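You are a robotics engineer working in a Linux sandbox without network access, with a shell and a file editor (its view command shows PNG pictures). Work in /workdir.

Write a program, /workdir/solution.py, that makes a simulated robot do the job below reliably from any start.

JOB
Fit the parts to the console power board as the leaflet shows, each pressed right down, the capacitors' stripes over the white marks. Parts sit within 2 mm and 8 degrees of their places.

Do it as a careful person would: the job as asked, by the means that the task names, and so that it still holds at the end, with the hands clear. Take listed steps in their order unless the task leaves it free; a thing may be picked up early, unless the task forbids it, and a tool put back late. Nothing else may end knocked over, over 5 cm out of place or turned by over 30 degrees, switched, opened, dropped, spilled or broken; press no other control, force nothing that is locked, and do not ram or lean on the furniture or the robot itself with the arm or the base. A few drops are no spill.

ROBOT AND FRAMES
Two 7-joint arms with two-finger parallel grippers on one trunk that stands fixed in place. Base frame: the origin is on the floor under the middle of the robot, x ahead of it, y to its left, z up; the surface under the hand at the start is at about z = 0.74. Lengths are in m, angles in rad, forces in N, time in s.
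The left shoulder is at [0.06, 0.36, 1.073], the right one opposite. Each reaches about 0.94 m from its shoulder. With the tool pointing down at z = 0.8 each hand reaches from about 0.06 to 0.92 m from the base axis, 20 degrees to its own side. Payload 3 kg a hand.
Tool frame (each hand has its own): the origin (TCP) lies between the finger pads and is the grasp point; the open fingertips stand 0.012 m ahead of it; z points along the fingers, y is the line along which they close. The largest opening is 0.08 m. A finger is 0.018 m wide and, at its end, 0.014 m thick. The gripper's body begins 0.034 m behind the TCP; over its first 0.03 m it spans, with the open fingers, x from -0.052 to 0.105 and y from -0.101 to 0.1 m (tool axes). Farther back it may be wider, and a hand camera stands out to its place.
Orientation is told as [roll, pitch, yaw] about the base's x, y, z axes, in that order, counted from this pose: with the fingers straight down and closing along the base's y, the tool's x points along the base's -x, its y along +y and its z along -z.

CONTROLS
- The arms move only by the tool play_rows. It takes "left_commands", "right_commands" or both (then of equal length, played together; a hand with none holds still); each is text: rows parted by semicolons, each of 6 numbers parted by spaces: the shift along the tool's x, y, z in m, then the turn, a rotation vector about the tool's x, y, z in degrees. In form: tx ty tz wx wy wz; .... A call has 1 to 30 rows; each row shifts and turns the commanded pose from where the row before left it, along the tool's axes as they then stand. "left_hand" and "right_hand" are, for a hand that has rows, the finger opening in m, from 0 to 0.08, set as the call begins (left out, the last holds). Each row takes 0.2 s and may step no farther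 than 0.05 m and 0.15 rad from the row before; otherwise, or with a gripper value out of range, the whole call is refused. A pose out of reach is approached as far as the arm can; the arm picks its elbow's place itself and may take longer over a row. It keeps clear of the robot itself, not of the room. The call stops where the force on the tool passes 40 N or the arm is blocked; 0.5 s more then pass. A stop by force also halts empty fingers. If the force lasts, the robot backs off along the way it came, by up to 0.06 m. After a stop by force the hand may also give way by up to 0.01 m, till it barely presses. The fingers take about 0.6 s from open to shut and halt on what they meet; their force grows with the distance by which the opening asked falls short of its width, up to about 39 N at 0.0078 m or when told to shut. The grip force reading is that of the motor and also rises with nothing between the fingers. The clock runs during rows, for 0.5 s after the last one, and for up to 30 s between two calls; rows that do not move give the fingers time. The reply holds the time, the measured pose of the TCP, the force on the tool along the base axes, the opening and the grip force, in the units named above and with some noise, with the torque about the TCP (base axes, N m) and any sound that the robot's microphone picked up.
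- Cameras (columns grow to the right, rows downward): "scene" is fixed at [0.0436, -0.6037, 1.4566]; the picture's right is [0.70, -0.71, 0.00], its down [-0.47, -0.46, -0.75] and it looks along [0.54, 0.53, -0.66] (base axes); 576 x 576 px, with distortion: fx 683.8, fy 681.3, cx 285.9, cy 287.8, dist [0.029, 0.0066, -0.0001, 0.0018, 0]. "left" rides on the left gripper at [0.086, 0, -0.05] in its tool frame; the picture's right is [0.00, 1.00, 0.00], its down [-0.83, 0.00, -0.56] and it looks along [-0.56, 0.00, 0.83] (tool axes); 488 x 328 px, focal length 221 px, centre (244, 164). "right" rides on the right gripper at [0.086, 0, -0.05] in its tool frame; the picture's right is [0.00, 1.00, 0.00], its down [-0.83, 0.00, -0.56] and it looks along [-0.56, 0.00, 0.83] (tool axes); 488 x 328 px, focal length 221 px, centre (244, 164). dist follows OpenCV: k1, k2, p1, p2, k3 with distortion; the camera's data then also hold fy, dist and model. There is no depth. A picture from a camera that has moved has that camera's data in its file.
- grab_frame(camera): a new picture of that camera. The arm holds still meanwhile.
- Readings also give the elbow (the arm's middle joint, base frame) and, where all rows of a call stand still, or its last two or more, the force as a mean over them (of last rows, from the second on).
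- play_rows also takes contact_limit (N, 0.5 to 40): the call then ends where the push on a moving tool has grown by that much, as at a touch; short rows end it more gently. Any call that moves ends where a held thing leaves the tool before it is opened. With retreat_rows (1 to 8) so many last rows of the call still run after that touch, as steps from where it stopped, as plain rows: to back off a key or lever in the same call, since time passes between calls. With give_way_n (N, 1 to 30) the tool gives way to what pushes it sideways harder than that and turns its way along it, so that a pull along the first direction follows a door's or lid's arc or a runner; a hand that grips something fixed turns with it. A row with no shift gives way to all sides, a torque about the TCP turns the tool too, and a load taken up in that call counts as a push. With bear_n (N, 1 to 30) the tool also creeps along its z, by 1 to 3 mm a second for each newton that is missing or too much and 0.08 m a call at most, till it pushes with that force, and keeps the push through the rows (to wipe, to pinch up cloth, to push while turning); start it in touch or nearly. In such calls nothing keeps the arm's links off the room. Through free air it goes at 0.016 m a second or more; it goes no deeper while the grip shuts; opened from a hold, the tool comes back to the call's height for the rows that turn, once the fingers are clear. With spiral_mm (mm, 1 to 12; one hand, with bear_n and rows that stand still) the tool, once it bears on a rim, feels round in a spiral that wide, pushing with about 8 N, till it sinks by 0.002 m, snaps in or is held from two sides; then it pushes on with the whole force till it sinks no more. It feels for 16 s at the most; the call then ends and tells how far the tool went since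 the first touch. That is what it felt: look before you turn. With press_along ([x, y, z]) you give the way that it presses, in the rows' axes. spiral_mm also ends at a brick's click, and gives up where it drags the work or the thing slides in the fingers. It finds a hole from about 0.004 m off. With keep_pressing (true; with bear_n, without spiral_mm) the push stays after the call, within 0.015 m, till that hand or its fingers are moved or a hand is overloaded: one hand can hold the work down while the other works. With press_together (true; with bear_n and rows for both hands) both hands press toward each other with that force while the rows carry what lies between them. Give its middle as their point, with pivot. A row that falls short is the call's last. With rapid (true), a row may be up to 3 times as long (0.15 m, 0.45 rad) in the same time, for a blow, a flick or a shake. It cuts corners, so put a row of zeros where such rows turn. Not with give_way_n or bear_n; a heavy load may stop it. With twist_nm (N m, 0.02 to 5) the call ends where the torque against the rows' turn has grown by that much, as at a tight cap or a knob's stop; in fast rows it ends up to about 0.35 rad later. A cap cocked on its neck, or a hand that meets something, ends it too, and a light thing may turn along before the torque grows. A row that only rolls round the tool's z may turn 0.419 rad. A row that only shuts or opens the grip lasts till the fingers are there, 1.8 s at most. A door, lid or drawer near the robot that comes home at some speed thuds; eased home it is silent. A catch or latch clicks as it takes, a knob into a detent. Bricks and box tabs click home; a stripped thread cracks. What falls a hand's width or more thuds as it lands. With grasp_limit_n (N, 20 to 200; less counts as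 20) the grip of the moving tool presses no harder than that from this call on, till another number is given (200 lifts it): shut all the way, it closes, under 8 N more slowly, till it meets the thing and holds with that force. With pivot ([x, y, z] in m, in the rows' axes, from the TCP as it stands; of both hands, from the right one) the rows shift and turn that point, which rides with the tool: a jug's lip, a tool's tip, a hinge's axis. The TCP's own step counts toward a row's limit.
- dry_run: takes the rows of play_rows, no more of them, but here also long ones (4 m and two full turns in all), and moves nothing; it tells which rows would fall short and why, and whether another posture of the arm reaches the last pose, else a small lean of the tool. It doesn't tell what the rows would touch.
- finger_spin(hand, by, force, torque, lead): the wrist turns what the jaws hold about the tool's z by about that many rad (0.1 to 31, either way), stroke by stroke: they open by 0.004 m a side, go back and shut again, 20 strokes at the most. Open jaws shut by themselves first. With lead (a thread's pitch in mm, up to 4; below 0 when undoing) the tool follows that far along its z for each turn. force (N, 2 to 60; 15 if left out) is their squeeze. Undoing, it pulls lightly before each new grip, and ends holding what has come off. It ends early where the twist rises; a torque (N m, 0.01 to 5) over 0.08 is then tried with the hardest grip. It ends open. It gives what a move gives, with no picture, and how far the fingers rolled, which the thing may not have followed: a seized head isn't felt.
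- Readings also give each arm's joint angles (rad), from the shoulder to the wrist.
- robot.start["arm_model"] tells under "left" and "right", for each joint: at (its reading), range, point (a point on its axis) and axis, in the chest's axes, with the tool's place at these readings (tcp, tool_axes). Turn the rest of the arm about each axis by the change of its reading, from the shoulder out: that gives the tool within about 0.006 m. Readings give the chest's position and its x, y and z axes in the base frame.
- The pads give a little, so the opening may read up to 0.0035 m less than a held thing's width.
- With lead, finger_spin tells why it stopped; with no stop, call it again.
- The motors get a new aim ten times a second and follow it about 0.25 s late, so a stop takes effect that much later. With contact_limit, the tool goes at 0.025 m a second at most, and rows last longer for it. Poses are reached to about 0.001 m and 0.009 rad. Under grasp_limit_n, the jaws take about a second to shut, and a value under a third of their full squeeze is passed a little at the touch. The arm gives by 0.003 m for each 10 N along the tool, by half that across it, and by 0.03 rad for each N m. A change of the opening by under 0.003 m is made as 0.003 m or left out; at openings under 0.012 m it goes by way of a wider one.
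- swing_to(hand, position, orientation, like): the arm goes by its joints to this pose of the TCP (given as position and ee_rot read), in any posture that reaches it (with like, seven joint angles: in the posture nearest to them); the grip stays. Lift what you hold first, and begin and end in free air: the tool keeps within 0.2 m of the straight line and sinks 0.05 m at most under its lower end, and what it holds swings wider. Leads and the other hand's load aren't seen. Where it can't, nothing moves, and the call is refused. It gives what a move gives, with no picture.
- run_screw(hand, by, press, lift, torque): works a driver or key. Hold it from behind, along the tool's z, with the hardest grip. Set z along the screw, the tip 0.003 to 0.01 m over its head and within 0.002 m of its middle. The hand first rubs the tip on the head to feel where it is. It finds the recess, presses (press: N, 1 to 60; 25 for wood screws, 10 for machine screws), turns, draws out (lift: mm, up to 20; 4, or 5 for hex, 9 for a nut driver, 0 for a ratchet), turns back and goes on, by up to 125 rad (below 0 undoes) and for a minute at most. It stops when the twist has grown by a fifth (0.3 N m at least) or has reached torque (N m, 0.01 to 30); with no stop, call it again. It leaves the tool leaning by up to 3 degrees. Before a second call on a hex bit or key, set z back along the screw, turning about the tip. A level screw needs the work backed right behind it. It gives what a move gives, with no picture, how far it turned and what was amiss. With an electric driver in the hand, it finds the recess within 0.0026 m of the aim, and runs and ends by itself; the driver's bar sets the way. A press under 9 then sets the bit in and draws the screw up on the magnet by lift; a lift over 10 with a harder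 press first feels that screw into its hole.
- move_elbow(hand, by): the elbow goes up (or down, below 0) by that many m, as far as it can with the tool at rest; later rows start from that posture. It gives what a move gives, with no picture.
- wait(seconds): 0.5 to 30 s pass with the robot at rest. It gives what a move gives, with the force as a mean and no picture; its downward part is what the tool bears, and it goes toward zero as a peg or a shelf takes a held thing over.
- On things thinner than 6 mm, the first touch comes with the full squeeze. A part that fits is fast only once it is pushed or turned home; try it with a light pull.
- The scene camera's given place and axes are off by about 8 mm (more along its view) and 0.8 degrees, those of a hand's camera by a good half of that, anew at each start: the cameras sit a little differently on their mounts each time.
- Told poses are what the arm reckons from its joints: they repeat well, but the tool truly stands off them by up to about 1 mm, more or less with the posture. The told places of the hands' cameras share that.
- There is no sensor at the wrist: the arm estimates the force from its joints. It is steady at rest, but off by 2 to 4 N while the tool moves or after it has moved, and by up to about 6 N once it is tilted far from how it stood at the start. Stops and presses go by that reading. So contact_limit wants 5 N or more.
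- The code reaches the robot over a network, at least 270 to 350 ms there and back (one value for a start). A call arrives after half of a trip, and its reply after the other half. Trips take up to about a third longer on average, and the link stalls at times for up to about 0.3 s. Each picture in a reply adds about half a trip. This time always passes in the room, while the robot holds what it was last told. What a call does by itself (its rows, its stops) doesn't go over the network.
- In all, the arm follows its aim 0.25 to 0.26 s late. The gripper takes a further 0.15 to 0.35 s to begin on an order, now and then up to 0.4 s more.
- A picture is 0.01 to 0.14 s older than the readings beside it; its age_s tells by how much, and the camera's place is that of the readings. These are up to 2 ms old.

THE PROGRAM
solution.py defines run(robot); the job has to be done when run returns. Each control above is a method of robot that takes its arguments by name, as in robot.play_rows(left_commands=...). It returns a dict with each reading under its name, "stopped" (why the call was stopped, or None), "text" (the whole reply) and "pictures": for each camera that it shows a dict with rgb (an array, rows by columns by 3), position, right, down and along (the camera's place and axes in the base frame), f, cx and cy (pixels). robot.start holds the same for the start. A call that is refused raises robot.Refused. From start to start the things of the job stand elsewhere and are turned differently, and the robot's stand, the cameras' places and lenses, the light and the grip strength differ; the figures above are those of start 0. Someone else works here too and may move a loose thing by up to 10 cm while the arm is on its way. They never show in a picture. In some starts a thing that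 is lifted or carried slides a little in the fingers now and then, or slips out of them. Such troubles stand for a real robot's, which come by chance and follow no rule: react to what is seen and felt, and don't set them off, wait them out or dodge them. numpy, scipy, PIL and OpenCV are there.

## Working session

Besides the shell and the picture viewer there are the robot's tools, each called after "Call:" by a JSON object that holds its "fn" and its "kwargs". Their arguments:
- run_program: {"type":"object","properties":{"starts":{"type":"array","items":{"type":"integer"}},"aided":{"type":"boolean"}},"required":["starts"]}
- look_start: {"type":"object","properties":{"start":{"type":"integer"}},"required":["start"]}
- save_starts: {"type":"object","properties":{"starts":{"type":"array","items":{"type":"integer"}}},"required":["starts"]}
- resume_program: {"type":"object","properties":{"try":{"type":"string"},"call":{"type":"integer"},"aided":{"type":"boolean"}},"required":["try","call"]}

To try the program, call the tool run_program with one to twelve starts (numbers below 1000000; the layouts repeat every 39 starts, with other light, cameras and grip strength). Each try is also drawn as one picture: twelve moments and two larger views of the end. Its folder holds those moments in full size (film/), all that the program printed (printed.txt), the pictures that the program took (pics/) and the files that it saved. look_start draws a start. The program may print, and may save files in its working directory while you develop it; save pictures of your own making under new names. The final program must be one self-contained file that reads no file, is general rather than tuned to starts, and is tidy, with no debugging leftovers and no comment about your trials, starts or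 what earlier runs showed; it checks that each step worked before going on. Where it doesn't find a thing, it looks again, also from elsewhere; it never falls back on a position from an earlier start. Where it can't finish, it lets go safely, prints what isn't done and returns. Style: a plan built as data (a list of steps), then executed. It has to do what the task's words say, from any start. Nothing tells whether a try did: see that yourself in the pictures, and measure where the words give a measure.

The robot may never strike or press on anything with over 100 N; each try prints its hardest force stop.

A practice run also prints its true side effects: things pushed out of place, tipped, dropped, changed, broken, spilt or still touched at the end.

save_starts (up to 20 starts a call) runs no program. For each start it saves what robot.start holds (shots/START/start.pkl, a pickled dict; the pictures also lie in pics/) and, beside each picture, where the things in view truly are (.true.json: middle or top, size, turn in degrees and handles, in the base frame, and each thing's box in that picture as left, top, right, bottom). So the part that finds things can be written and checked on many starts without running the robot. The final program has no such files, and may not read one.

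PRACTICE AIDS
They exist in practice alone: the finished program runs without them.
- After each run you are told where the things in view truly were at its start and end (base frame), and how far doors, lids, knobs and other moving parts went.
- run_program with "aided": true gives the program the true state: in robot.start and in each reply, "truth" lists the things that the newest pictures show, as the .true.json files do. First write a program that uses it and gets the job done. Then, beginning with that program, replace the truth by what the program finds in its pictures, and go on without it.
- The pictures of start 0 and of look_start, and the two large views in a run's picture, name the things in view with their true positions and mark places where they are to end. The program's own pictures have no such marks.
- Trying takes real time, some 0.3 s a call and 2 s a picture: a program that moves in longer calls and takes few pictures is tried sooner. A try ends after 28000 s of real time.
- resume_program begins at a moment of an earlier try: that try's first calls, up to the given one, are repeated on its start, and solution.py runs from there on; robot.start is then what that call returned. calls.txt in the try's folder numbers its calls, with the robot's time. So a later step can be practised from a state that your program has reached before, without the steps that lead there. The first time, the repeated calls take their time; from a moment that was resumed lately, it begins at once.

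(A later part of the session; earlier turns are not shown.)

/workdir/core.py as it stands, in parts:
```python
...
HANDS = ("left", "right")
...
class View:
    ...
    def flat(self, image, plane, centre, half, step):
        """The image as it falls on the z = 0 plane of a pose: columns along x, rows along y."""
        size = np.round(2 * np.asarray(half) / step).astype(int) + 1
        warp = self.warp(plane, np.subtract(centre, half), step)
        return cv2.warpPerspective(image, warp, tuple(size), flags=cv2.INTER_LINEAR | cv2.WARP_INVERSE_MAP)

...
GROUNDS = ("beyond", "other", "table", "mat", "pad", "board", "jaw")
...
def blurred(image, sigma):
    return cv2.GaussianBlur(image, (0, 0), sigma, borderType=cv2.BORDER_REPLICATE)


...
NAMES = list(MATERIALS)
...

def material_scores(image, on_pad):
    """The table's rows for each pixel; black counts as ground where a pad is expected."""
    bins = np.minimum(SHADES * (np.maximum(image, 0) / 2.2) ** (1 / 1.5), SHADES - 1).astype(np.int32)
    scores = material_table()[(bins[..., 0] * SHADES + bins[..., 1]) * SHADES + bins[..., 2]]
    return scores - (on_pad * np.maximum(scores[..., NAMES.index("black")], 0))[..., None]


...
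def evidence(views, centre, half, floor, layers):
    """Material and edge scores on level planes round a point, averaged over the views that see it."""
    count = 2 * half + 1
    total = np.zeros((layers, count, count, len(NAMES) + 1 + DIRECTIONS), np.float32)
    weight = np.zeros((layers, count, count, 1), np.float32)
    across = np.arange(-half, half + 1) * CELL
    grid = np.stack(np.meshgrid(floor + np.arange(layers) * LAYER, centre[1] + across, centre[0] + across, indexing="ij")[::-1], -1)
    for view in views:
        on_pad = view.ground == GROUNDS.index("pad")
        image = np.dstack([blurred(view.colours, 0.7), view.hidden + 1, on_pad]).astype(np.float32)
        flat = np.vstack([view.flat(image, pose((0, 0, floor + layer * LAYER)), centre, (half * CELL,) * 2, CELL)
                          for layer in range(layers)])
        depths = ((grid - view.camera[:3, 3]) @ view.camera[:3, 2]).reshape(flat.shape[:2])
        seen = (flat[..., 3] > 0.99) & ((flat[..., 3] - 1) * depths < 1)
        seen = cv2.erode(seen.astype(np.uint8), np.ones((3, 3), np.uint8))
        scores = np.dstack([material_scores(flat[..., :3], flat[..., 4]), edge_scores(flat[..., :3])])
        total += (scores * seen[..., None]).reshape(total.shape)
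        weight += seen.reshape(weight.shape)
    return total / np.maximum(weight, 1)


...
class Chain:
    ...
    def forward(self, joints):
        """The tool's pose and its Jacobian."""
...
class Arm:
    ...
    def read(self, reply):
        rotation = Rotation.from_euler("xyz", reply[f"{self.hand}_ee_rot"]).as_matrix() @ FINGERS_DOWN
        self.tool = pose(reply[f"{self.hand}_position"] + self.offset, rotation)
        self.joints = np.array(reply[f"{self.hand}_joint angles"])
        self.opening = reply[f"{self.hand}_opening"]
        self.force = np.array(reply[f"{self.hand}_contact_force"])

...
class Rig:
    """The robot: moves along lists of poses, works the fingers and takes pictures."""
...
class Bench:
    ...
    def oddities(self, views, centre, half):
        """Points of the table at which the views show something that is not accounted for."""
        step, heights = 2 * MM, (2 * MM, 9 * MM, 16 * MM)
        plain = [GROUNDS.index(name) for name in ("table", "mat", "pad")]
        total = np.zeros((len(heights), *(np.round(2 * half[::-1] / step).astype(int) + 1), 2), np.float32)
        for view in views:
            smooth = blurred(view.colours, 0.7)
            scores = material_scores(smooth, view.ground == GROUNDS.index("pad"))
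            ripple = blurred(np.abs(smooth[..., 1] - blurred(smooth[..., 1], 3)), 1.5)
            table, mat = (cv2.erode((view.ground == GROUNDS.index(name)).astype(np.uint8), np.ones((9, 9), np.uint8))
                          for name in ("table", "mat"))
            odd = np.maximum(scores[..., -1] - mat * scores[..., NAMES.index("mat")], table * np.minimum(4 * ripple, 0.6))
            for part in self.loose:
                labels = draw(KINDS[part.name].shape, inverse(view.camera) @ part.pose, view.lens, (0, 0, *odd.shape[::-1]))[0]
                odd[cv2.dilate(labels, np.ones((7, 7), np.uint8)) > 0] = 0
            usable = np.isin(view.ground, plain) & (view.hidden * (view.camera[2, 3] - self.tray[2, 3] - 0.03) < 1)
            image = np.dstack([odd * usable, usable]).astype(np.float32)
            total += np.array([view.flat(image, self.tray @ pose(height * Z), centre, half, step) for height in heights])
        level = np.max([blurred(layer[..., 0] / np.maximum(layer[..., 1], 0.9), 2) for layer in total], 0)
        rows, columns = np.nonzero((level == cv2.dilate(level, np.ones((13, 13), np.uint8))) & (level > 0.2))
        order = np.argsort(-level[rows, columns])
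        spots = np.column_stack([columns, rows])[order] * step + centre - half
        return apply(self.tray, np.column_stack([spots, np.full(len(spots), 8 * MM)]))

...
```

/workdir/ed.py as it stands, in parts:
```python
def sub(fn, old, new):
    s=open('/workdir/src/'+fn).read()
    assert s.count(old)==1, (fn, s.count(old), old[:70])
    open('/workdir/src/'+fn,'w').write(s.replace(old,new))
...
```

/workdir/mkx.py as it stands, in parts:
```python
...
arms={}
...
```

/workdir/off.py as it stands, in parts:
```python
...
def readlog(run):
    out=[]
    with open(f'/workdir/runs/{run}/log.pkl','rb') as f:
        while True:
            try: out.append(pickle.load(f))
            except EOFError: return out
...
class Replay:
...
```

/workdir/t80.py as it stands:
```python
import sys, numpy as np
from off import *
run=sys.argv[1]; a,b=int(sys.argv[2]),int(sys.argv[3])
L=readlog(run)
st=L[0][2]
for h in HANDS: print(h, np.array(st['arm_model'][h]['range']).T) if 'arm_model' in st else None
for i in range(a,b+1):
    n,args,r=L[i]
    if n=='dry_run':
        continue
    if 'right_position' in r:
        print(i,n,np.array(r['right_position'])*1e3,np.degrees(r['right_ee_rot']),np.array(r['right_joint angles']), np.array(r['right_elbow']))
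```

```bash
cd /workdir; export OMP_NUM_THREADS=1 OPENBLAS_NUM_THREADS=1; python3 t80.py 046_start229 575 760 | cut -c1-200; python3 - <<'E'
from off import *
L=readlog('046_start229')
for i,(n,a,r) in enumerate(L):
    if n in('swing_to','move_elbow'): print(i,n,a.get('hand'),r.get('refused') or r.get('text')[:100])
print(L[0][2]['arm_model']['right']['range'])
E
```

```text
left [[-2.86 -1.73 -2.86  0.1  -2.86 -0.58 -3.65]
 [ 2.86  1.73  2.86  3.04  2.86  3.12  2.08]]
right [[-2.86 -1.73 -2.86  0.1  -2.86 -0.58 -3.65]
 [ 2.86  1.73  2.86  3.04  2.86  3.12  2.08]]
575 play_rows [601.3 -56.7 814.1] [ -0.11   0.   -45.09] [ 1.2   0.77 -0.73  1.89  0.73  0.76  0.84] [ 0.21 -0.13  1.26]
576 play_rows [600.7 -57.3 814.3] [ -0.06   0.   -45.21] [ 1.2   0.77 -0.73  1.9   0.73  0.76  0.84] [ 0.21 -0.13  1.26]
577 play_rows [600.8 -57.1 797.6] [ -0.06   0.   -45.09] [ 1.18  0.8  -0.7   1.89  0.75  0.74  0.83] [ 0.21 -0.13  1.25]
578 play_rows [600.9 -57.1 796.7] [ -0.06   0.   -45.38] [ 1.18  0.8  -0.7   1.89  0.75  0.74  0.84] [ 0.21 -0.13  1.25]
579 play_rows [600.8 -56.8 788.4] [  0.06   0.   -45.72] [ 1.16  0.81 -0.68  1.88  0.76  0.72  0.84] [ 0.22 -0.13  1.24]
580 play_rows [600.8 -56.8 788.4] [  0.17   0.   -45.72] [ 1.16  0.81 -0.68  1.88  0.76  0.72  0.83] [ 0.22 -0.13  1.24]
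581 play_rows [600.8 -56.8 833.2] [  0.17   0.   -45.72] [ 1.21  0.73 -0.74  1.91  0.69  0.78  0.87] [ 0.2  -0.14  1.27]
584 play_rows [ 499.9 -450.2 1008.7] [ 0.11 -0.23  0.11] [ 0.96 -0.5  -1.13  2.46 -0.55  0.98  0.21] [ 0.05 -0.5   1.37]
585 swing_to [ 500.  -450.1 1009.8] [-0.23  0.   -0.23] [ 0.03 -0.22 -0.23  2.48 -0.07  0.88 -0.15] [ 0.07 -0.38  1.4 ]
587 play_rows [ 499.8 -450.1 1010. ] [-0.23  0.   -0.23] [ 0.03 -0.22 -0.23  2.48 -0.07  0.88 -0.15] [ 0.07 -0.38  1.4 ]
590 play_rows [ 499.9 -450.  1010. ] [-0.23  0.   -0.23] [ 0.03 -0.22 -0.23  2.48 -0.07  0.88 -0.15] [ 0.07 -0.38  1.4 ]
593 play_rows [ 499.9 -450.  1010. ] [-0.23  0.   -0.23] [ 0.03 -0.22 -0.23  2.48 -0.07  0.88 -0.15] [ 0.07 -0.38  1.4 ]
594 play_rows [ 499.8 -450.  1010. ] [-0.23  0.   -0.23] [ 0.03 -0.22 -0.23  2.48 -0.07  0.88 -0.15] [ 0.07 -0.38  1.4 ]
595 play_rows [ 499.9 -449.9 1010. ] [-0.23  0.   -0.11] [ 0.03 -0.22 -0.23  2.48 -0.07  0.88 -0.15] [ 0.07 -0.38  1.4 ]
596 play_rows [ 499.9 -450.  1010. ] [-0.23  0.   -0.23] [ 0.03 -0.22 -0.23  2.48 -0.07  0.88 -0.15] [ 0.07 -0.38  1.4 ]
597 play_rows [ 499.9 -450.  1010. ] [-0.23  0.   -0.23] [ 0.03 -0.22 -0.23  2.48 -0.07  0.88 -0.15] [ 0.07 -0.38  1.4 ]
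598 play_rows [ 499.9 -450.  1010. ] [-0.23  0.   -0.23] [ 0.03 -0.22 -0.23  2.48 -0.07  0.88 -0.15] [ 0.07 -0.38  1.4 ]
599 play_rows [ 499.9 -450.  1010. ] [-0.23  0.   -0.23] [ 0.03 -0.22 -0.23  2.48 -0.07  0.88 -0.15] [ 0.07 -0.38  1.4 ]
600 play_rows [ 499.9 -450.  1010. ] [-0.23  0.   -0.23] [ 0.03 -0.22 -0.23  2.48 -0.07  0.88 -0.15] [ 0.07 -0.38  1.4 ]
602 play_rows [ 499.9 -450.1 1010. ] [-0.23  0.   -0.23] [ 0.03 -0.22 -0.23  2.48 -0.07  0.88 -0.15] [ 0.07 -0.38  1.4 ]
605 play_rows [ 499.9 -450.  1010. ] [-0.23  0.   -0.23] [ 0.03 -0.22 -0.23  2.48 -0.07  0.88 -0.15] [ 0.07 -0.38  1.4 ]
608 play_rows [ 499.9 -450.  1010. ] [-0.23  0.   -0.23] [ 0.03 -0.22 -0.23  2.48 -0.07  0.88 -0.15] [ 0.07 -0.38  1.4 ]
610 play_rows [ 499.8 -450.  1010.1] [-0.23  0.   -0.23] [ 0.03 -0.22 -0.23  2.48 -0.07  0.88 -0.15] [ 0.07 -0.38  1.4 ]
611 play_rows [ 499.9 -450.  1010. ] [-0.23  0.   -0.23] [ 0.03 -0.22 -0.23  2.48 -0.07  0.88 -0.15] [ 0.07 -0.38  1.4 ]
612 play_rows [ 499.8 -450.2 1010. ] [-0.23  0.   -0.23] [ 0.03 -0.22 -0.23  2.48 -0.07  0.88 -0.15] [ 0.07 -0.38  1.4 ]
613 play_rows [ 499.8 -450.  1010. ] [-0.23  0.   -0.23] [ 0.03 -0.22 -0.23  2.48 -0.07  0.88 -0.15] [ 0.07 -0.38  1.4 ]
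614 play_rows [ 499.8 -450.  1010. ] [-0.23  0.   -0.23] [ 0.03 -0.22 -0.23  2.48 -0.07  0.88 -0.15] [ 0.07 -0.38  1.4 ]
615 play_rows [ 499.9 -450.  1010. ] [-0.23  0.   -0.23] [ 0.03 -0.22 -0.23  2.48 -0.07  0.88 -0.15] [ 0.07 -0.38  1.4 ]
616 play_rows [ 499.9 -450.  1010. ] [-0.23  0.   -0.23] [ 0.03 -0.22 -0.23  2.48 -0.07  0.88 -0.15] [ 0.07 -0.38  1.4 ]
617 play_rows [ 499.9 -450.  1010. ] [-0.23  0.   -0.11] [ 0.03 -0.22 -0.23  2.48 -0.07  0.88 -0.15] [ 0.07 -0.38  1.4 ]
619 play_rows [ 499.9 -450.  1010. ] [-0.23  0.   -0.23] [ 0.03 -0.22 -0.23  2.48 -0.07  0.88 -0.15] [ 0.07 -0.38  1.4 ]
621 play_rows [533.7 131.4 914. ] [-40.62 -22.   131.49] [ 0.65  0.51  0.25  1.9   1.73  0.1  -3.02] [ 0.23 -0.21  1.31]
622 play_rows [535.1 132.3 876.2] [ 27.22  37.82 -74.89] [ 0.25  0.76  0.7   1.68  2.27 -0.14 -0.22] [ 0.3  -0.24  1.26]
623 play_rows [535.9 132.5 855.8] [-45.32   1.78 157.22] [ 0.25  0.82  0.67  1.61  2.59 -0.13  1.47] [ 0.32 -0.24  1.24]
626 play_rows [549.4 168.2 880.6] [-45.26   1.89 157.28] [ 0.31  0.9   0.7   1.41  2.56 -0.26  1.48] [ 0.32 -0.22  1.22]
629 play_rows [549.9 170.5 883. ] [-43.2    2.81 157.39] [ 0.34  0.91  0.68  1.36  2.54 -0.32  1.49] [ 0.31 -0.21  1.22]
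630 play_rows [556.3 183.4 867.3] [-43.2    2.81 157.39] [ 0.38  0.98  0.68  1.27  2.52 -0.34  1.49] [ 0.32 -0.2   1.2 ]
631 play_rows [557.7 181.5 867.3] [-43.49   2.41 156.82] [ 0.37  0.98  0.68  1.28  2.52 -0.33  1.5 ] [ 0.32 -0.2   1.2 ]
632 play_rows [556.8 181.7 866.4] [-42.8    2.52 156.88] [ 0.38  0.98  0.67  1.27  2.52 -0.35  1.5 ] [ 0.32 -0.2   1.2 ]
633 play_rows [563.5 196.5 849.2] [-42.8    2.52 156.88] [ 0.42  1.08  0.69  1.15  2.49 -0.38  1.49] [ 0.32 -0.19  1.17]
634 play_rows [563.9 196.3 850.1] [-43.32   2.81 157.39] [ 0.41  1.07  0.69  1.16  2.49 -0.37  1.48] [ 0.32 -0.19  1.17]
635 play_rows [564.1 196.2 848.9] [-42.8    2.52 156.88] [ 0.42  1.08  0.69  1.15  2.49 -0.38  1.49] [ 0.32 -0.19  1.17]
636 play_rows [564.3 196.2 849. ] [-42.8    2.58 156.88] [ 0.42  1.08  0.69  1.15  2.49 -0.38  1.49] [ 0.32 -0.19  1.17]
637 play_rows [564.3 196.2 848.9] [-42.8    2.52 156.88] [ 0.42  1.08  0.69  1.15  2.49 -0.38  1.49] [ 0.32 -0.19  1.17]
638 play_rows [564.3 196.2 849. ] [-42.8    2.52 156.88] [ 0.42  1.08  0.69  1.15  2.49 -0.38  1.49] [ 0.32 -0.19  1.17]
640 play_rows [564.3 196.1 848.8] [-42.8    2.52 156.88] [ 0.42  1.08  0.69  1.15  2.49 -0.38  1.49] [ 0.32 -0.19  1.17]
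657 play_rows [499.1  57.1 970.1] [-32.31  16.67 164.9 ] [ 0.23  0.43  0.69  1.84  2.54 -0.38  1.45] [ 0.23 -0.27  1.33]
683 play_rows [ 499.4  -83.4 1051.1] [-26.18  31.28 159.63] [ 0.13  0.    0.6   2.15  2.54 -0.39  1.45] [ 0.12 -0.3   1.39]
709 play_rows [ 498.1 -222.8 1051.9] [-21.2   34.15 148.57] [ 0.03 -0.16  0.48  2.33  2.54 -0.39  1.46] [ 0.08 -0.32  1.4 ]
735 play_rows [ 498.  -362.8 1051.9] [-20.8   33.58 131.04] [-0.1  -0.21  0.32  2.39  2.52 -0.41  1.49] [ 0.07 -0.33  1.4 ]
746 play_rows [ 451.8 -136.8  903. ] [ -12.89   28.07 -144.1 ] [ 2.34 -0.52 -1.76  2.34  2.42 -0.29  0.41] [ 0.24 -0.43  1.34]
755 play_rows [ 451.8 -276.7 1003.5] [  48.99    6.3  -119.98] [ 2.29  0.59 -1.67  2.56  2.47 -0.3   0.35] [ 0.01 -0.18  1.34]
756 swing_to [ 499.9 -449.6 1010. ] [0.   0.11 0.  ] [ 0.03 -0.22 -0.23  2.48 -0.07  0.88 -0.15] [ 0.07 -0.38  1.4 ]
758 play_rows [ 430.1 -105.8  879.9] [ -0.23  -0.11 -54.89] [ 0.29  0.07  0.31  2.57 -0.05  0.51  1.59] [ 0.15 -0.31  1.38]
105 swing_to right time: 177.8
left_position: [0.464, 0.0082, 0.8475]
left_ee_rot: [-0.873, 0.002, 0.436]
left_contact_
151 swing_to left time: 265.7
left_position: [0.5006, 0.45, 1.0102]
left_ee_rot: [0.0, 0.0, -0.003]
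left_contact_force
272 swing_to left time: 528.3
left_position: [0.4996, 0.4501, 1.0099]
left_ee_rot: [0.002, -0.002, 0.0]
left_contact_f
346 swing_to left time: 692.8
left_position: [0.5001, 0.4496, 1.0097]
left_ee_rot: [-0.004, -0.005, -0.002]
left_conta
407 swing_to right time: 822.0
left_position: [0.4998, 0.4499, 1.0099]
left_ee_rot: [-0.004, -0.005, 0.0]
left_contact_
440 swing_to left time: 895.5
left_position: [0.5, 0.4505, 1.0101]
left_ee_rot: [-0.002, -0.002, 0.0]
left_contact_for
479 swing_to right time: 968.8
left_position: [0.5637, -0.1769, 0.8665]
left_ee_rot: [0.892, -0.248, 3.136]
left_contac
585 swing_to right time: 1234.0
left_position: [0.5002, 0.4499, 1.0106]
left_ee_rot: [0.002, 0.005, 0.005]
left_contact
658 swing_to right it found no way there; nothing moved
684 swing_to right it found no way there; nothing moved
710 swing_to right it found no way there; nothing moved
736 swing_to right it found no way there; nothing moved
756 swing_to right time: 1456.0
left_position: [0.5015, 0.45, 1.0101]
left_ee_rot: [-0.005, 0.002, -0.002]
left_contact
812 swing_to left time: 1573.2
left_position: [0.4996, 0.4498, 1.0103]
left_ee_rot: [-0.002, -0.004, -0.005]
left_cont
854 swing_to right time: 1663.4
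left_position: [0.5009, 0.4495, 1.01]
left_ee_rot: [0.005, 0.006, 0.004]
left_contact_f
865 swing_to left time: 1692.8
left_position: [0.5002, 0.4496, 1.0102]
left_ee_rot: [0.0, -0.002, 0.0]
left_contact_fo
949 swing_to right time: 1890.5
left_position: [0.5, 0.4503, 1.0091]
left_ee_rot: [-0.002, -0.002, 0.0]
left_contact_fo
970 swing_to left time: 1936.9
left_position: [0.5001, 0.4501, 1.0102]
left_ee_rot: [-0.003, -0.003, -0.002]
left_cont
990 swing_to right time: 1988.8
left_position: [0.5002, 0.45, 1.0098]
left_ee_rot: [0.003, 0.0, 0.0]
left_contact_force
[[-2.86234, 2.86234], [-1.72788, 1.72788], [-2.86234, 2.86234], [0.10472, 3.03687], [-2.86234, 2.86234], [-0.57596, 3.12414], [-3.64774, 2.07694]]
```

```bash
cd /workdir; export OMP_NUM_THREADS=1 OPENBLAS_NUM_THREADS=1; cat > t93.py <<'E'
from off import *
import glob,os
for d in sorted(glob.glob('runs/0[34]*')):
    run=os.path.basename(d)
    if not os.path.exists(d+'/log.pkl') or run[:3] not in ('035','039','040','041','046'): continue
    L=readlog(run); out=[]
    for h in HANDS:
        ep=None
        for i,(n,a,r) in enumerate(L):
            if h+'_joint angles' in r:
                j=r[h+'_joint angles']
                if j[5]<0.1 or abs(j[4])>1.9:
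                    ep=ep or [h[0],i,i,9,0]
                    ep[2]=i; ep[3]=min(ep[3],round(j[5],2)); ep[4]=max(ep[4],round(abs(j[4]),2))
                elif ep: out.append(ep); ep=None
    ref=[(i,a['hand'][0]) for i,(n,a,r) in enumerate(L) if n=='swing_to' and 'refused' in r]
    if out or ref: print(run,' '.join(f'{e[0]}{e[1]}-{e[2]}:{e[3]}/{e[4]}' for e in out),'REFUSED' if ref else '',ref or '')
E
python3 t93.py; sed -n '/^def handling_spots/,/^class /p;/^def meeting_pose/,/^$/p' src/75_grasps.py | head -120
```

```text
035_start128 l89-102:-0.02/0.38 r191-205:-0.04/0.91 r252-256:0.04/0.18 r259-274:-0.07/0.55  
035_start129 l350-365:-0.01/0.3  
035_start130 l145-160:0.6/2.05 l216-220:0.08/0.22 l285-302:-0.07/0.35 l468-483:-0.29/0.18 l520-536:1.06/1.98 r143-157:-0.38/1.17 r276-280:0.05/0.48  
035_start131 l420-425:0.02/0.3 l528-541:-0.14/0.36 r109-122:0.05/0.2 r362-366:0.05/0.2 r477-494:0.2/2.28 r631-635:0.07/1.18 r638-655:0.38/2.0  
035_start132 l524-541:-0.22/0.28 l618-620:0.07/0.33 r265-266:0.09/0.1 r573-589:0.37/2.19  
035_start134 l132-147:-0.12/0.18 r203-217:-0.08/0.37  
035_start135 l570-585:0.97/1.92 l625-642:0.0/2.37 l665-668:0.04/0.14 r176-179:0.05/0.13 r182-199:-0.23/0.15 r234-251:-0.03/0.41 r350-367:-0.23/0.88 r396-399:0.02/0.17  
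035_start136 l455-455:0.1/0.3 l798-813:-0.25/0.82 r810-816:0.71/1.92  
035_start141 l453-460:0.04/0.35 l671-678:-0.08/0.28 r77-102:-0.21/0.31  
035_start144 l112-121:0.64/1.92 l195-209:-0.26/1.26 l581-597:0.94/2.04 l814-828:0.98/2.05 r93-108:1.25/2.11 r141-142:0.09/0.34 r171-172:0.07/0.25 r545-545:0.1/0.23 r547-549:0.02/0.08  
039_start158 l567-574:0.04/0.18 r81-83:0.06/0.2 r135-151:0.07/0.52  
039_start172 l107-110:0.07/0.55 l113-129:0.04/0.62 l454-454:0.0/0.22 r79-87:0.2/2.53  
039_start173 l282-284:0.05/0.46 l347-350:0.06/0.14 l353-367:0.93/2.0 l676-690:-0.17/0.55 l728-728:0.58/1.97 l735-744:0.63/2.01 r77-111:-0.57/2.88 r231-257:-0.16/0.33 r726-741:-0.12/2.74 r773-777:0.08/0.24  
039_start175 l124-131:-0.01/1.33 l546-563:-0.22/0.37 r145-151:0.81/1.94 r558-566:0.62/1.93  
039_start177 l601-616:-0.01/0.39  
039_start179 l320-322:0.07/0.27 l325-342:-0.02/0.34 l464-464:0.1/0.24 l514-530:-0.1/0.24 r86-101:-0.09/0.14 r156-173:-0.09/0.32 r198-207:0.04/1.48  
039_start181 r77-102:-0.2/0.16  
039_start182 l498-515:0.02/0.26 r690-700:-0.02/0.86  
039_start183 l91-91:0.04/0.27 l115-124:0.66/1.93 l356-371:0.83/1.98 l427-430:0.07/0.96 l434-450:0.21/2.4 r94-111:1.28/2.06 r320-323:0.01/0.07 r476-480:0.04/0.24 r483-497:-0.11/0.74  
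039_start189 l401-410:-0.12/0.49 l571-585:0.07/0.93 r136-160:-0.57/2.86 r193-206:0.94/1.94 r298-311:-0.21/0.39 r630-635:0.04/0.04  
039_start190 l89-106:0.46/2.42 r546-567:-0.47/2.6 r627-645:-0.27/0.3  
039_start193 l151-175:-0.11/0.02 l300-314:0.09/1.27 l386-404:-0.38/0.63 l587-596:0.56/1.95  
040_start195 l111-126:-0.03/0.34 l159-173:1.31/2.11 l547-549:0.08/0.8 l676-690:-0.14/0.57 r82-84:0.06/0.14 r484-497:-0.33/0.18 r554-554:0.52/1.94  
040_start196 l147-156:1.5/1.95 l289-296:-0.01/0.21 l588-590:0.03/0.18 r89-103:-0.07/0.63 r138-152:0.07/0.33 r717-730:-0.15/0.53  
040_start197 l141-155:0.05/0.94 l630-646:-0.14/0.41 l676-678:0.04/0.03 r82-85:0.07/0.24  
040_start198 l109-125:-0.07/1.26 l603-619:0.51/1.95 l689-695:-0.03/0.2 r296-296:0.08/0.09 r482-497:0.31/2.18 r655-668:0.21/2.23  
040_start199 l88-105:-0.31/0.54 l115-118:0.66/1.91 l394-408:0.07/0.81 r279-281:0.02/0.25 r515-531:-0.11/1.34 r593-606:0.1/0.22 r679-680:0.06/1.46 r688-688:0.04/1.02  
040_start200 l99-99:0.54/1.91 l101-109:0.5/1.98 l156-179:-0.13/0.49 l257-259:0.03/0.07 l390-399:-0.06/0.5 l524-540:-0.34/0.37 r89-105:0.34/1.98 r142-145:-0.4/1.34 r203-209:0.03/0.45 r212-228:-0.17/0.68 r500-501:0.01/0.87 r596-611:-0.15/0.7 r684-684:0.1/0.4 r686-688:0.02/0.49  
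040_start201 l442-443:0.09/1.18 r309-324:-0.08/0.41  
040_start202 l514-531:-0.04/0.65 r376-393:-0.09/0.36 r650-659:-0.14/0.13  
040_start203 l108-125:-0.21/0.34 l262-263:0.1/0.55 l576-580:0.04/0.21 l583-600:0.34/2.07 r593-603:0.73/2.0  
040_start204 l124-131:-0.07/0.25 l492-495:-0.01/0.07 l639-645:-0.24/0.26 r79-79:0.09/0.56 r82-86:0.05/0.58 r89-103:-0.04/0.92 r197-213:1.13/1.92 r429-443:-0.21/1.24 r568-584:-0.14/0.85  
040_start205 l699-714:-0.01/0.81  
040_start211 l123-125:0.07/0.52 l128-143:0.03/0.57 l334-337:0.08/0.03 l470-470:-0.22/0.67 l724-732:-0.11/0.8 r79-79:0.24/2.43 r97-102:0.01/0.07 r231-248:-0.17/0.35  
041_start207 l631-646:-0.0/0.38 r343-359:-0.24/0.58  
041_start208 l141-156:0.6/2.04 l214-216:0.08/0.26 l402-411:-0.02/0.92 l514-527:1.03/1.96 l644-661:0.41/2.13 r87-102:0.07/0.84 r139-153:-0.33/1.02  
041_start209 l408-411:0.02/0.29 l509-524:-0.11/0.6 r103-117:0.06/0.35 r349-351:0.03/0.34 r463-476:0.31/2.2 r598-605:-0.11/0.65  
041_start210 l538-553:-0.22/0.24 r257-258:0.09/0.11 r586-601:0.34/2.19  
041_start212 l180-195:-0.11/0.5 l369-372:0.05/0.48 l417-426:0.66/1.91 l651-664:-0.08/0.35 l698-698:0.57/1.97 l705-712:0.64/2.0 r77-136:-0.58/2.88 r156-159:-0.09/0.02 r319-325:-0.04/0.49 r328-343:-0.14/0.7 r696-709:0.93/2.1  
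041_start213 r169-171:0.09/0.33 r174-191:-0.23/0.45 r229-243:-0.23/0.02 r388-392:0.0/0.08  
041_start214 l231-233:0.1/0.24 l606-621:-0.18/0.15  
041_start215 l696-710:0.38/2.44 r445-462:-0.08/1.42 r530-549:-0.23/0.14  
041_start216 l600-617:0.0/0.36 r473-491:-0.23/0.24  
041_start218 l319-321:0.06/0.2 l465-480:-0.44/0.48 l514-532:-0.1/0.46 r87-103:-0.09/0.1 r164-178:-0.09/0.47  
041_start219 l451-457:0.03/0.35 l603-620:-0.24/0.94 l688-698:-0.09/0.15 r77-102:-0.22/0.12 r425-433:-0.04/0.77 r437-438:0.04/1.59 r615-623:0.64/1.92  
046_start220 r81-83:0.08/0.24 r481-496:-0.23/0.12 r646-662:0.11/2.17  
046_start221 r734-741:-0.01/0.87  
046_start222 l278-295:-0.12/0.27 l502-516:0.04/0.07 l655-671:0.99/2.05 r90-108:1.26/2.1 r357-359:0.02/0.15 r775-778:0.07/0.07  
046_start223 l104-104:0.54/1.92 l115-115:0.55/1.9 l117-123:0.55/1.91 l153-166:1.23/1.93 l226-229:0.03/0.1 r92-119:0.45/1.98 r424-429:-0.01/0.62 r585-586:0.1/0.14 r588-593:0.04/0.15  
046_start224 l121-130:0.63/2.0 l252-254:0.04/0.47 l570-570:0.57/1.98 l577-583:0.63/2.01 l660-664:0.04/0.25 r104-109:-0.04/0.59 r112-126:0.36/2.0 r161-177:-0.07/0.8 r483-490:0.01/0.87 r568-581:0.68/2.05  
046_start225 l96-104:0.56/1.97 l149-164:1.23/2.06 l201-210:0.59/1.96 l567-583:-0.3/0.86 r77-101:-0.07/0.55 r614-631:0.1/2.38  
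046_start226 l89-103:0.01/0.78 l137-149:0.05/0.97 l334-341:0.03/0.08 l633-647:-0.12/0.89  
046_start227 l437-461:-0.23/0.56 l519-535:-0.14/0.85 r79-86:0.03/0.08 r89-103:-0.1/0.07 r137-151:-0.1/0.19 r714-717:0.08/0.46  
046_start228 l397-404:-0.12/0.4 r137-152:-0.29/1.33 r188-201:-0.23/0.78 r574-578:0.06/0.07  
046_start229 l90-105:0.42/2.39 r402-403:0.05/0.74 r452-456:0.06/0.26 r622-755:-0.41/2.59 REFUSED [(658, 'r'), (684, 'r'), (710, 'r'), (736, 'r')]
046_start230 l91-109:-0.32/0.75 l168-185:-0.29/0.46 l219-236:0.48/2.42 l437-453:0.08/0.56 r291-293:0.02/0.25 r487-488:0.09/0.63  
046_start231 l133-136:0.07/0.46 l407-421:-0.24/0.55 l471-475:0.06/0.06 l478-492:0.71/2.4 l530-548:-0.14/0.29 r614-628:-0.33/0.39  
def handling_spots(bench, name):
    """Points of the mat over which to handle a part, with their costs; what tumbles is safest among the pads."""
    tumbles = KINDS[name].tumbles
    spots = [((0.0, -0.06), 1.0 if tumbles else 0.0)]
    spots += [((u, v), cost) for u in (-0.185, 0.185) for v, cost in ((0.04, 0.25 - 0.25 * tumbles), (-0.02, 0.3))]
    points = [(apply(bench.tray, (*spot, 0)), cost) for spot, cost in spots]
    return sorted(((point, cost + abs(point[1])) for point, cost in points), key=lambda item: item[1])


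def meeting_pose(bench, giver, giving, taker, taking):
def meeting_pose(bench, giver, giving, taker, taking):
    """A pose of a part in the air at which two arms can hold it with these grasps, or None."""
    """A pose of a part in the air at which two arms can hold it with these grasps, or None."""
    inward, outward = giving.pose[:3, 2], taking.pose[:3, 2]
    inward, outward = giving.pose[:3, 2], taking.pose[:3, 2]
    across, down = outward - inward, outward + inward
    across, down = outward - inward, outward + inward
    ups = [-down] if np.linalg.norm(down) > 0.7 else [turn(across / np.linalg.norm(across), angle) @ taking.pose[:3, 0]
    ups = [-down] if np.linalg.norm(down) > 0.7 else [turn(across / np.linalg.norm(across), angle) @ taking.pose[:3, 0]
                                                      for angle in range(0, 360, 45)]
                                                      for angle in range(0, 360, 45)]
    tilts = sorted(itertools.product((0, 20, -20), (0, -25, 15), (0, 25, -25)), key=lambda tilt: np.abs(tilt).sum())
    tilts = sorted(itertools.product((0, 20, -20), (0, -25, 15), (0, 25, -25)), key=lambda tilt: np.abs(tilt).sum())
    heights = np.array([0.07, 0.085, 0.10, 0.12, 0.15, 0.18])
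    heights = np.array([0.07, 0.085, 0.10, 0.12, 0.15, 0.18])
    stops = [(arm, grasp.pose @ pose(-back * Z)) for arm, grasp in ((giver, giving), (taker, taking)) for back in (0, APPROACH)]
    stops = [(arm, grasp.pose @ pose(-back * Z)) for arm, grasp in ((giver, giving), (taker, taking)) for back in (0, APPROACH)]
    hands = (HAND_BODY + finger_solids(taking.opening)).at([stop for _, stop in stops])
    hands = (HAND_BODY + finger_solids(taking.opening)).at([stop for _, stop in stops])
    obstacles, best = bench.obstacles(), (np.inf, None)
    obstacles, best = bench.obstacles(), (np.inf, None)
    for (spot, risk), (roll, pitch, swing), up in itertools.product(handling_spots(bench, giver.load.name), tilts, ups):
    for (spot, risk), (roll, pitch, swing), up in itertools.product(handling_spots(bench, giver.load.name), tilts, ups):
        penalty = risk + 0.004 * (abs(roll) + abs(pitch) + abs(swing))
        penalty = risk + 0.004 * (abs(roll) + abs(pitch) + abs(swing))
        if penalty >= best[0]:
        if penalty >= best[0]:
            continue
            continue
        rotation = turn(Z, swing) @ turn(Y, pitch) @ turn(X, roll) @ frame(giver.side * Y, Z) @ frame(across, up).T
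        rotation = turn(Z, swing) @ turn(Y, pitch) @ turn(X, roll) @ frame(giver.side * Y, Z) @ frame(across, up).T
        poses = [pose(spot + height * Z - rotation @ taking.pose[:3, 3], rotation) for height in heights]
        poses = [pose(spot + height * Z - rotation @ taking.pose[:3, 3], rotation) for height in heights]
        wrists = heights - heights[0] - spot[2] + min(apply(poses[0] @ stop, -0.21 * Z)[2] for _, stop in stops)
        wrists = heights - heights[0] - spot[2] + min(apply(poses[0] @ stop, -0.21 * Z)[2] for _, stop in stops)
        costs = penalty + 7 * (heights - heights[0]) + 3 * np.maximum(0.0, 0.23 - wrists)
        costs = penalty + 7 * (heights - heights[0]) + 3 * np.maximum(0.0, 0.23 - wrists)
        costs[(wrists < 0.17) | (gaps(hands, poses, obstacles) < 15 * MM)] = np.inf
        costs[(wrists < 0.17) | (gaps(hands, poses, obstacles) < 15 * MM)] = np.inf
        cost, T = costs.min(), poses[np.argmin(costs)]
        cost, T = costs.min(), poses[np.argmin(costs)]
        for arm, stop in stops:
        for arm, stop in stops:
            cost += 0.5 * arm.strain_at(T @ stop) + 0.2 * arm.bad_luck(T @ stop) if cost < best[0] else np.inf
            cost += 0.5 * arm.strain_at(T @ stop) + 0.2 * arm.bad_luck(T @ stop) if cost < best[0] else np.inf
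        best = min(best, (cost, T), key=lambda option: option[0])
        best = min(best, (cost, T), key=lambda option: option[0])
    return best[1]
    return best[1]



def resting_pitches(load):
    """Pitches of the tool at which a held part would rest on the table: on its side, or on pins that stand wide."""
    axis = load.pose[:3, 2]
    if abs(axis[1]) > 0.7:
        return [0.0]
    sides = [sign * np.cross(Y, axis) for sign in (1, -1)]
    sides += [-axis] if np.ptp(KINDS[load.name].pins, axis=0).min() > 12 else []
    return sorted((np.degrees(np.arctan2(-x, z)) for x, _, z in sides if z > -0.2), key=abs)
```

```bash
cd /workdir; export OMP_NUM_THREADS=1 OPENBLAS_NUM_THREADS=1; cat > t94.py <<'E'
from off import *
import glob,os
def stat(arm,j,goal):
    P=np.array([arm.chain.forward(j+(goal-j)*s)[0] for s in np.linspace(0,1,41)])
    a,b=P[0,:3,3],P[-1,:3,3]; d=(b-a)/max(1e-6,np.linalg.norm(b-a))
    t=np.clip((P[:,:3,3]-a)@d,0,np.linalg.norm(b-a))
    return np.linalg.norm(P[:,:3,3]-a-t[:,None]*d,axis=1).max().round(3), (min(a[2],b[2])-P[:,2,3].min()).round(3), np.degrees(np.arccos(-P[:,2,2].max())).round()
for run in ('046_start229','041_start212','039_start173','039_start189','039_start190'):
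    L=readlog(run); rig=Rig(Replay(run)); last=None
    for i,(n,a,r) in enumerate(L):
        if n=='swing_to':
            arm=rig.arms[a['hand']]; j=np.array(last[a['hand']+'_joint angles'])
            if abs(j[4])>1.5 or 'refused' in r: print(run,i,a['hand'],j,'op',last[a['hand']+'_opening'],'refused' in r,stat(arm,j,arm.rest))
        if 'left_position' in r: last=r
E
python3 t94.py; cat mkx.py; cat harness.py
```

```text
046_start229 658 right [ 0.23  0.43  0.69  1.84  2.54 -0.38  1.45] op 0.0148 True (np.float64(0.189), np.float64(0.0), np.float64(52.0))
046_start229 684 right [ 0.13  0.    0.6   2.15  2.54 -0.39  1.45] op 0.0148 True (np.float64(0.161), np.float64(0.0), np.float64(55.0))
046_start229 710 right [ 0.03 -0.16  0.48  2.33  2.54 -0.39  1.46] op 0.0148 True (np.float64(0.144), np.float64(0.0), np.float64(54.0))
046_start229 736 right [-0.1  -0.21  0.32  2.39  2.52 -0.41  1.49] op 0.0148 True (np.float64(0.132), np.float64(0.0), np.float64(54.0))
046_start229 756 right [ 2.29  0.59 -1.67  2.56  2.47 -0.3   0.35] op 0.0 False (np.float64(0.139), np.float64(0.105), np.float64(49.0))
041_start212 137 right [ 2.01  0.15 -1.94  2.58 -2.85 -0.58 -3.37] op 0.0796 False (np.float64(0.147), np.float64(0.01), np.float64(35.0))
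039_start173 112 right [-1.17  1.03  1.23  2.38 -2.85 -0.57 -1.72] op 0.0333 False (np.float64(0.193), np.float64(0.13), np.float64(64.0))
039_start189 161 right [-1.17  0.78  1.31  2.3  -2.86 -0.57  1.36] op 0.0313 False (np.float64(0.166), np.float64(0.081), np.float64(51.0))
# mkx.py RUN CALL BODY.py [load] -> xr.py: a resume experiment; BODY defines experiment(fitter, X); X holds goal of the last press
import sys,base64,re
from off import *
run,call=sys.argv[1],int(sys.argv[2])
L=readlog(run); K=[k for k in kept(run) if k[1]<=call]
start={k:v for k,v in L[0][2].items() if k not in('truth','text')}
start['pictures']={c:{k:v for k,v in p.items() if k!='rgb'} for c,p in start['pictures'].items()}
arms={}
for tag,c,V,th in K:
    if tag in('review','footprint','seated','hover'):
        for v in V:
            r=[r for n,a,r in L[:v.call] if 'left_position' in r][-1]
            arms[v.hand]=dict(eye=inverse(v.tool)@v.camera,offset=v.tool[:3,3]-r[v.hand+'_position'],card=v.card)
B=[th['bench'] for t,c,V,th in K if 'bench' in th][-1]
bench={**vars(B),'loose':[dict(vars(p)) for p in B.loose]}
X={}
if len(sys.argv)>4:
    tag,c,V,th=[k for k in K if k[0] in('slide','measure')][-1]
    X['hand']=h=V[0].hand if tag=='slide' else th['hand']
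    X['load']=dict(vars(th['before' if tag=='slide' else 'after']))
    X['before']=dict(vars(th['before']))
    if tag=='slide':
        tr=open(f'runs/{run}/trace.txt').read()
        i,off=[(int(a),b) for a,b in re.findall(r'\[(\d+) \d+s cpu\d+\]   above \[(.*?)\]',tr) if int(a)<=call][-1]
        r=L[i][2]
        X['goal']=pose(np.array(r[h+'_position'])+arms[h]['offset']-np.array(off.split(),float)*MM,Rotation.from_euler('xyz',r[h+'_ee_rot']).as_matrix()@FINGERS_DOWN)
    else:
        bench['loose']=[p for p in bench['loose'] if p['name']!=X['load']['name'] or KINDS[p['name']].round]
blob=base64.b64encode(pickle.dumps((start,arms,bench,X))).decode()
open('xr.py','w').write(f'''

{open(sys.argv[3]).read()}

def _run(robot):
    import base64
    start, arms, bench, X = _pickle.loads(base64.b64decode("{blob}"))
    now, robot.start = robot.start, start
    fitter = Fitter(robot)
    fitter.bench = Bench(bench["board"])
    vars(fitter.bench).update(bench, loose=[Part(**p) for p in bench["loose"]])
    reply = robot.wait(seconds=0.5)
    for arm in fitter.arms:
        vars(arm).update(arms.get(arm.hand, dict()))
        _state["cards"][arm.hand] = arm.card
        arm.read(reply)
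        arm.aim = arm.tool
        if X.get("hand") == arm.hand:
            arm.load, arm.span, X["arm"] = Part(**X["load"]), arm.opening, arm
    fitter.errand = fitter.arms[0], fitter.arms[0].tool
    experiment(fitter, X)
''')


# ---- development harness
import pickle as _pickle, time as _time, traceback as _traceback
np.set_printoptions(precision=2, suppress=True, linewidth=200)
_state = {"calls": 0, "t": 0.0, "rgb": {}, "cards": {}}


def trace(*words):
    with open("trace.txt", "a") as f:
        print(f"[{_state['calls']} {_state['t']:.0f}s cpu{_time.process_time():.0f}]", *words, file=f)


def keep(tag, views, **things):
    import zlib
    slim = []
    for v in views:
        d = dict(vars(v))
        d["call"] = _state["rgb"][zlib.crc32(v.rgb[::7, ::7].tobytes())]
        d["rgb"] = None
        d["even"] = float(np.std(v.colours[..., 1] / (v.rgb[..., 1] + 1e-3), where=v.rgb[..., 1] > 20)) > 1e-4
        d["card"] = _state["cards"][v.hand]
        d["colours"] = None
        d["hidden"] = v.hidden.astype(np.float16)
        slim.append(d)
    for k, t in things.items():
        if isinstance(t, Part):
            things[k] = dict(vars(t))
        if isinstance(t, Bench):
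            things[k] = {**vars(t), "loose": [dict(vars(p)) for p in t.loose]}
    with open("keep.pkl", "ab") as f:
        _pickle.dump(zlib.compress(_pickle.dumps((tag, _state["calls"], slim, things))), f)


class _Proxy:
    def __init__(self, robot):
        self._robot, self.Refused, self._log = robot, robot.Refused, open("log.pkl", "wb")
        self.start = self._keep("start", {}, robot.start)

    def _keep(self, name, args, reply):
        slim = dict(reply)
        slim["pictures"] = {c: {**p, "rgb": cv2.imencode(".png", p["rgb"])[1]} for c, p in (reply.get("pictures") or {}).items()}
        if name == "grab_frame":
            import zlib
            _state["rgb"][zlib.crc32(reply["pictures"][args["camera"]]["rgb"][::7, ::7].tobytes())] = _state["calls"]
        _pickle.dump((name, args, slim), self._log)
        self._log.flush()
        _state["t"] = reply.get("time", _state["t"])
        if reply.get("stopped") or "heard" in reply.get("text", ""):
            trace("   reply:", str(reply.get("stopped"))[:110], [l for l in reply["text"].split("\n") if "heard" in l or "went" in l])
        return {k: v for k, v in reply.items() if k != "truth"}

    def __getattr__(self, name):
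        def call(**args):
            _state["calls"] += 1
            if _state["calls"] > 1050:
                raise RuntimeError("call budget")
            try:
                return self._keep(name, args, getattr(self._robot, name)(**args))
            except self.Refused as e:
                _pickle.dump((name, args, {"refused": str(e)}), self._log)
                raise
        return call


_run = run


def run(robot):
    cv2.setNumThreads(1)
    try:
        _run(_Proxy(robot))
    except Exception:
        trace(_traceback.format_exc())
        print(_traceback.format_exc()[-100:])
    trace("end")
```

```bash
cd /workdir; export OMP_NUM_THREADS=1 OPENBLAS_NUM_THREADS=1; cat > t95.py <<'E'
from off import *
import glob,os
exec(open('t94.py').read().split('for run in')[0])
for d in sorted(glob.glob('runs/0[234]*')):
    run=os.path.basename(d)
    if not os.path.exists(d+'/log.pkl') or run[:3] not in ('020','023','027','035','039','040','041','046'): continue
    L=readlog(run); rig=None; last=None
    for i,(n,a,r) in enumerate(L):
        if n=='swing_to':
            h=a['hand']
            if 'refused' in r or (last[h+'_finger_force']>8 and last[h+'_opening']>0.002):
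                rig=rig or Rig(Replay(run)); arm=rig.arms[h]; j=np.array(last[h+'_joint angles'])
                print(run,i,h,j,np.array(last[h+'_position']),'op',last[h+'_opening'],last[h+'_finger_force'],'refused' in r,np.array(stat(arm,j,arm.rest)))
        if 'left_position' in r: last=r
E
python3 t95.py
```

```text
023_start35 225 left [ 1.11 -0.72 -1.23  2.43 -0.76  1.12  0.36] [0.5  0.45 1.01] op 0.0102 29.8 False [0.06 0.   5.  ]
027_start40 631 left [-0.55 -0.23  0.34  2.48  0.1   0.88 -0.28] [0.5  0.45 1.01] op 0.0348 35.7 False [0. 0. 0.]
035_start130 305 left [ 0.39 -0.26 -0.59  2.48 -0.19  0.89 -0.06] [0.5  0.45 1.01] op 0.0193 42.9 False [0. 0. 0.]
046_start229 658 right [ 0.23  0.43  0.69  1.84  2.54 -0.38  1.45] [0.5  0.06 0.97] op 0.0148 43.6 True [ 0.19  0.   52.  ]
046_start229 684 right [ 0.13  0.    0.6   2.15  2.54 -0.39  1.45] [ 0.5  -0.08  1.05] op 0.0148 44.6 True [ 0.16  0.   55.  ]
046_start229 710 right [ 0.03 -0.16  0.48  2.33  2.54 -0.39  1.46] [ 0.5  -0.22  1.05] op 0.0148 44.9 True [ 0.14  0.   54.  ]
046_start229 736 right [-0.1  -0.21  0.32  2.39  2.52 -0.41  1.49] [ 0.5  -0.36  1.05] op 0.0148 43.8 True [ 0.13  0.   54.  ]
046_start230 239 left [ 1.13 -0.71 -1.25  2.43 -0.76  1.11  0.37] [0.5  0.45 1.01] op 0.0104 24.0 False [0.06 0.   6.  ]
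```

```bash
cd /workdir; export OMP_NUM_THREADS=1 OPENBLAS_NUM_THREADS=1; rm -rf /tmp/src_046; cp -r src /tmp/src_046; cp core.py /tmp/core_046.py; cat > /tmp/e.py <<'E'
from ed import *
sub('50_search.py','''def material_scores(image, on_pad):
    """The table's rows for each pixel; black counts as ground where a pad is expected."""
''','''def pad_and_table(view):
    """Masks of where a view should show a pad, and where the bare table."""
    on_table = cv2.erode((view.ground == GROUNDS.index("table")).astype(np.uint8), np.ones((7, 7), np.uint8))
    return np.dstack([view.ground == GROUNDS.index("pad"), on_table])


def material_scores(image, masks):
    """The rows of `material_table` for each pixel; black counts as ground on a pad, and green does not on the bare table."""
''')
sub('50_search.py','''    return scores - (on_pad * np.maximum(scores[..., NAMES.index("black")], 0))[..., None]
''','''    black, table = (scores[..., NAMES.index(name)] for name in ("black", "table"))
    return scores - (masks[..., 0] * np.maximum(black, 0) + masks[..., 1] * table)[..., None]
''')
sub('50_search.py','''        on_pad = view.ground == GROUNDS.index("pad")
        image = np.dstack([blurred(view.colours, 0.7), view.hidden + 1, on_pad]).astype(np.float32)
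''','''        image = np.dstack([blurred(view.colours, 0.7), view.hidden + 1, pad_and_table(view)]).astype(np.float32)
''')
sub('50_search.py','material_scores(flat[..., :3], flat[..., 4])','material_scores(flat[..., :3], flat[..., 4:])')
sub('70_bench.py','material_scores(smooth, view.ground == GROUNDS.index("pad"))','material_scores(smooth, pad_and_table(view))')
E
./e.sh; python3 t90.py 046_start223 0.596 0.257 0.748 | tail -13 | cut -c1-400; ls *.py | tr '\n' ' '; cat mock.py | head -40
```

```text
[array([342., 138., 756.]), array([422., 303., 756.]), array([ 338., -232.,  756.]), array([596., 257., 756.]), array([ 280., -416.,  756.]), array([ 288., -446.,  756.]), array([496., 129., 756.]), array([575., 465., 756.]), array([685., 379., 756.]), array([685., 403., 756.]), array([ 366., -418.,  756.]), array([452., 129., 756.]), array([605., 465., 756.]), array([603., 451., 756.]), array([ 5
[465, 500]
[0.59 0.25 0.75] 153.68909026311417 0.3681302512360139
[np.float64(0.7401038939522413)]
-2.64 [594.53 253.81 748.2 ] [0.5  0.87 0.  ] 0.1 -> [594.64 255.11 747.94] 37 0.11 0.39 True True
-2.98 [594.4  254.23 748.18] [-0.5  -0.87  0.  ] 0.1 -> [593.42 252.49 747.45] 154 0.37 0.41 True True
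-2.98 [595.97 254.19 748.2 ] [-0.5  -0.87  0.  ] 0.1 -> [593.   252.6  747.43] 130 0.31 0.4 True True
-3.08 [594.67 255.23 748.2 ] [0.5  0.87 0.  ] 0.1 -> [594.72 255.55 747.92] 33 0.1 0.39 True True
-3.11 [595.36 254.62 748.18] [-0.67 -0.74  0.  ] 0.1 -> [592.51 252.75 747.61] 134 0.32 0.4 True True
-3.13 [594.6  255.27 748.18] [0.5  0.87 0.  ] 0.1 -> [594.74 255.41 747.24] 37 0.11 0.38 True True
-3.15 [593.1  252.27 748.18] [0.5  0.87 0.  ] 0.1 -> [594.22 253.82 748.65] 54 0.15 0.38 True True
-3.36 [595.3  253.18 748.2 ] [-0.67 -0.74  0.  ] 0.1 -> [593.04 252.09 747.76] 142 0.34 0.41 True True
0.2 0.08
bd.py c.py c2.py core.py devlib.py ds.py ed.py gb.py harness.py lint.py mkx.py mock.py off.py pv.py rp.py sk.py solution.py st.py sv.py t1.py t10.py t11.py t12.py t13.py t14.py t15.py t16.py t17.py t18.py t19.py t2.py t20.py t21.py t22.py t23.py t24.py t25.py t26.py t27.py t3.py t30.py t31.py t32.py t33.py t34.py t35.py t36.py t37.py t38.py t39.py t4.py t40.py t41.py t42.py t43.py t44.py t45.py t46.py t47.py t48.py t49.py t5.py t50.py t51.py t52.py t53.py t54.py t55.py t56.py t57.py t58.py t59.py t6.py t60.py t61.py t62.py t63.py t64.py t65.py t66.py t67.py t68.py t7.py t70.py t71.py t72.py t73.py t74.py t75.py t76.py t77.py t78.py t8.py t80.py t81.py t82.py t83.py t84.py t85.py t86.py t87.py t88.py t89.py t9.py t90.py t91.py t92.py t93.py t94.py t95.py truth.py viewparts.py x1.py x2.py x3.py x4.py x5.py xb.py xr.py """A kinematic stand-in for the robot, to exercise the program's logic offline."""
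import sys, pickle, time, os, traceback
import numpy as np, cv2
import core
from core import *
from truth import truth
np.set_printoptions(precision=2, suppress=True, linewidth=200)
cv2.setNumThreads(1)
COL={k:np.array(v[0]) for k,v in MATERIALS.items()}
COL.update(pad=np.array([.45,.44,.45]),other=np.array([1.5,1.5,1.45]),board=np.array([.25,.85,.45]))
LIGHT=np.array([-.3,.2,.93])
class Thing:
    def __init__(s,name,T): s.name,s.T,s.held,s.fitted=name,T,{},None
class Mock:
    class Refused(Exception): pass
    def __init__(s,n,seed=0,drop=0.0,slide=0.0,shove=0.0,deaf=0.0):
        s.rng=np.random.default_rng(seed*100+n); s.drop,s.slide,s.shove,s.deaf=drop,slide,shove,deaf
        st=pickle.load(open(f'/workdir/shots/{n}/start.pkl','rb')); s.st=st; s.calls=0; s.t=0; s.notes=[]
        s.arms={h:Arm(h,st) for h in HANDS}
        for a in s.arms.values():
            a.true_eye=a.eye@from_vector(np.r_[s.rng.normal(0,2e-3,3),s.rng.normal(0,.004,3)]); a.opening=.08
            a.joints=a.chain.follow(a.joints,[a.tool])
        tr=truth(n); g=lambda k:next(t for t in tr if t['name']==k)
        R=turn(Z,-90); s.B=Bench(pose((*g('console power board')['centre'][:2],.766),R))
        s.B.tray=pose((*g('green job tray')['centre'][:2],.748),R); s.B.leaflet_found=True
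        if any(t['name']=='leaflet' for t in tr): s.B.leaflet=pose((g('leaflet')['centre'][0]-.0965,g('leaflet')['centre'][1],.74),R)
        s.things=[]
        parts=[t for t in tr if t['name'] in KINDS]
        for t in sorted(parts,key=lambda t:t['tilt']):
            c=np.array(t['centre'])
            if t['tilt']<5: s.things.append(Thing(t['name'],pose((*c[:2],t['foot_top_z'][0]+.007),turn(Z,t['yaw']))))
            else: s.things.append(Thing(t['name'],None)); s.scatter(s.things[-1],c,0)
        for name in KINDS:
            for _ in range(sum(k==name for k,_ in PLACES.values())-sum(t.name==name for t in s.things)):
                s.things.append(Thing(name,None)); s.scatter(s.things[-1],apply(s.B.tray,(0,-.08,0)),.1)
        s.start={**st,**s.reply()}; s.start['pictures']=st['pictures']
    def note(s,*w): core.trace('MOCK',*w); s.notes.append(w)
    def world(s,*but):
        return sum((part_solids(t.name).at(t.T) for t in s.things if t.T is not None and not t.held and t not in but),s.B.fixtures())
    def lay(s,t,R,xy):
```

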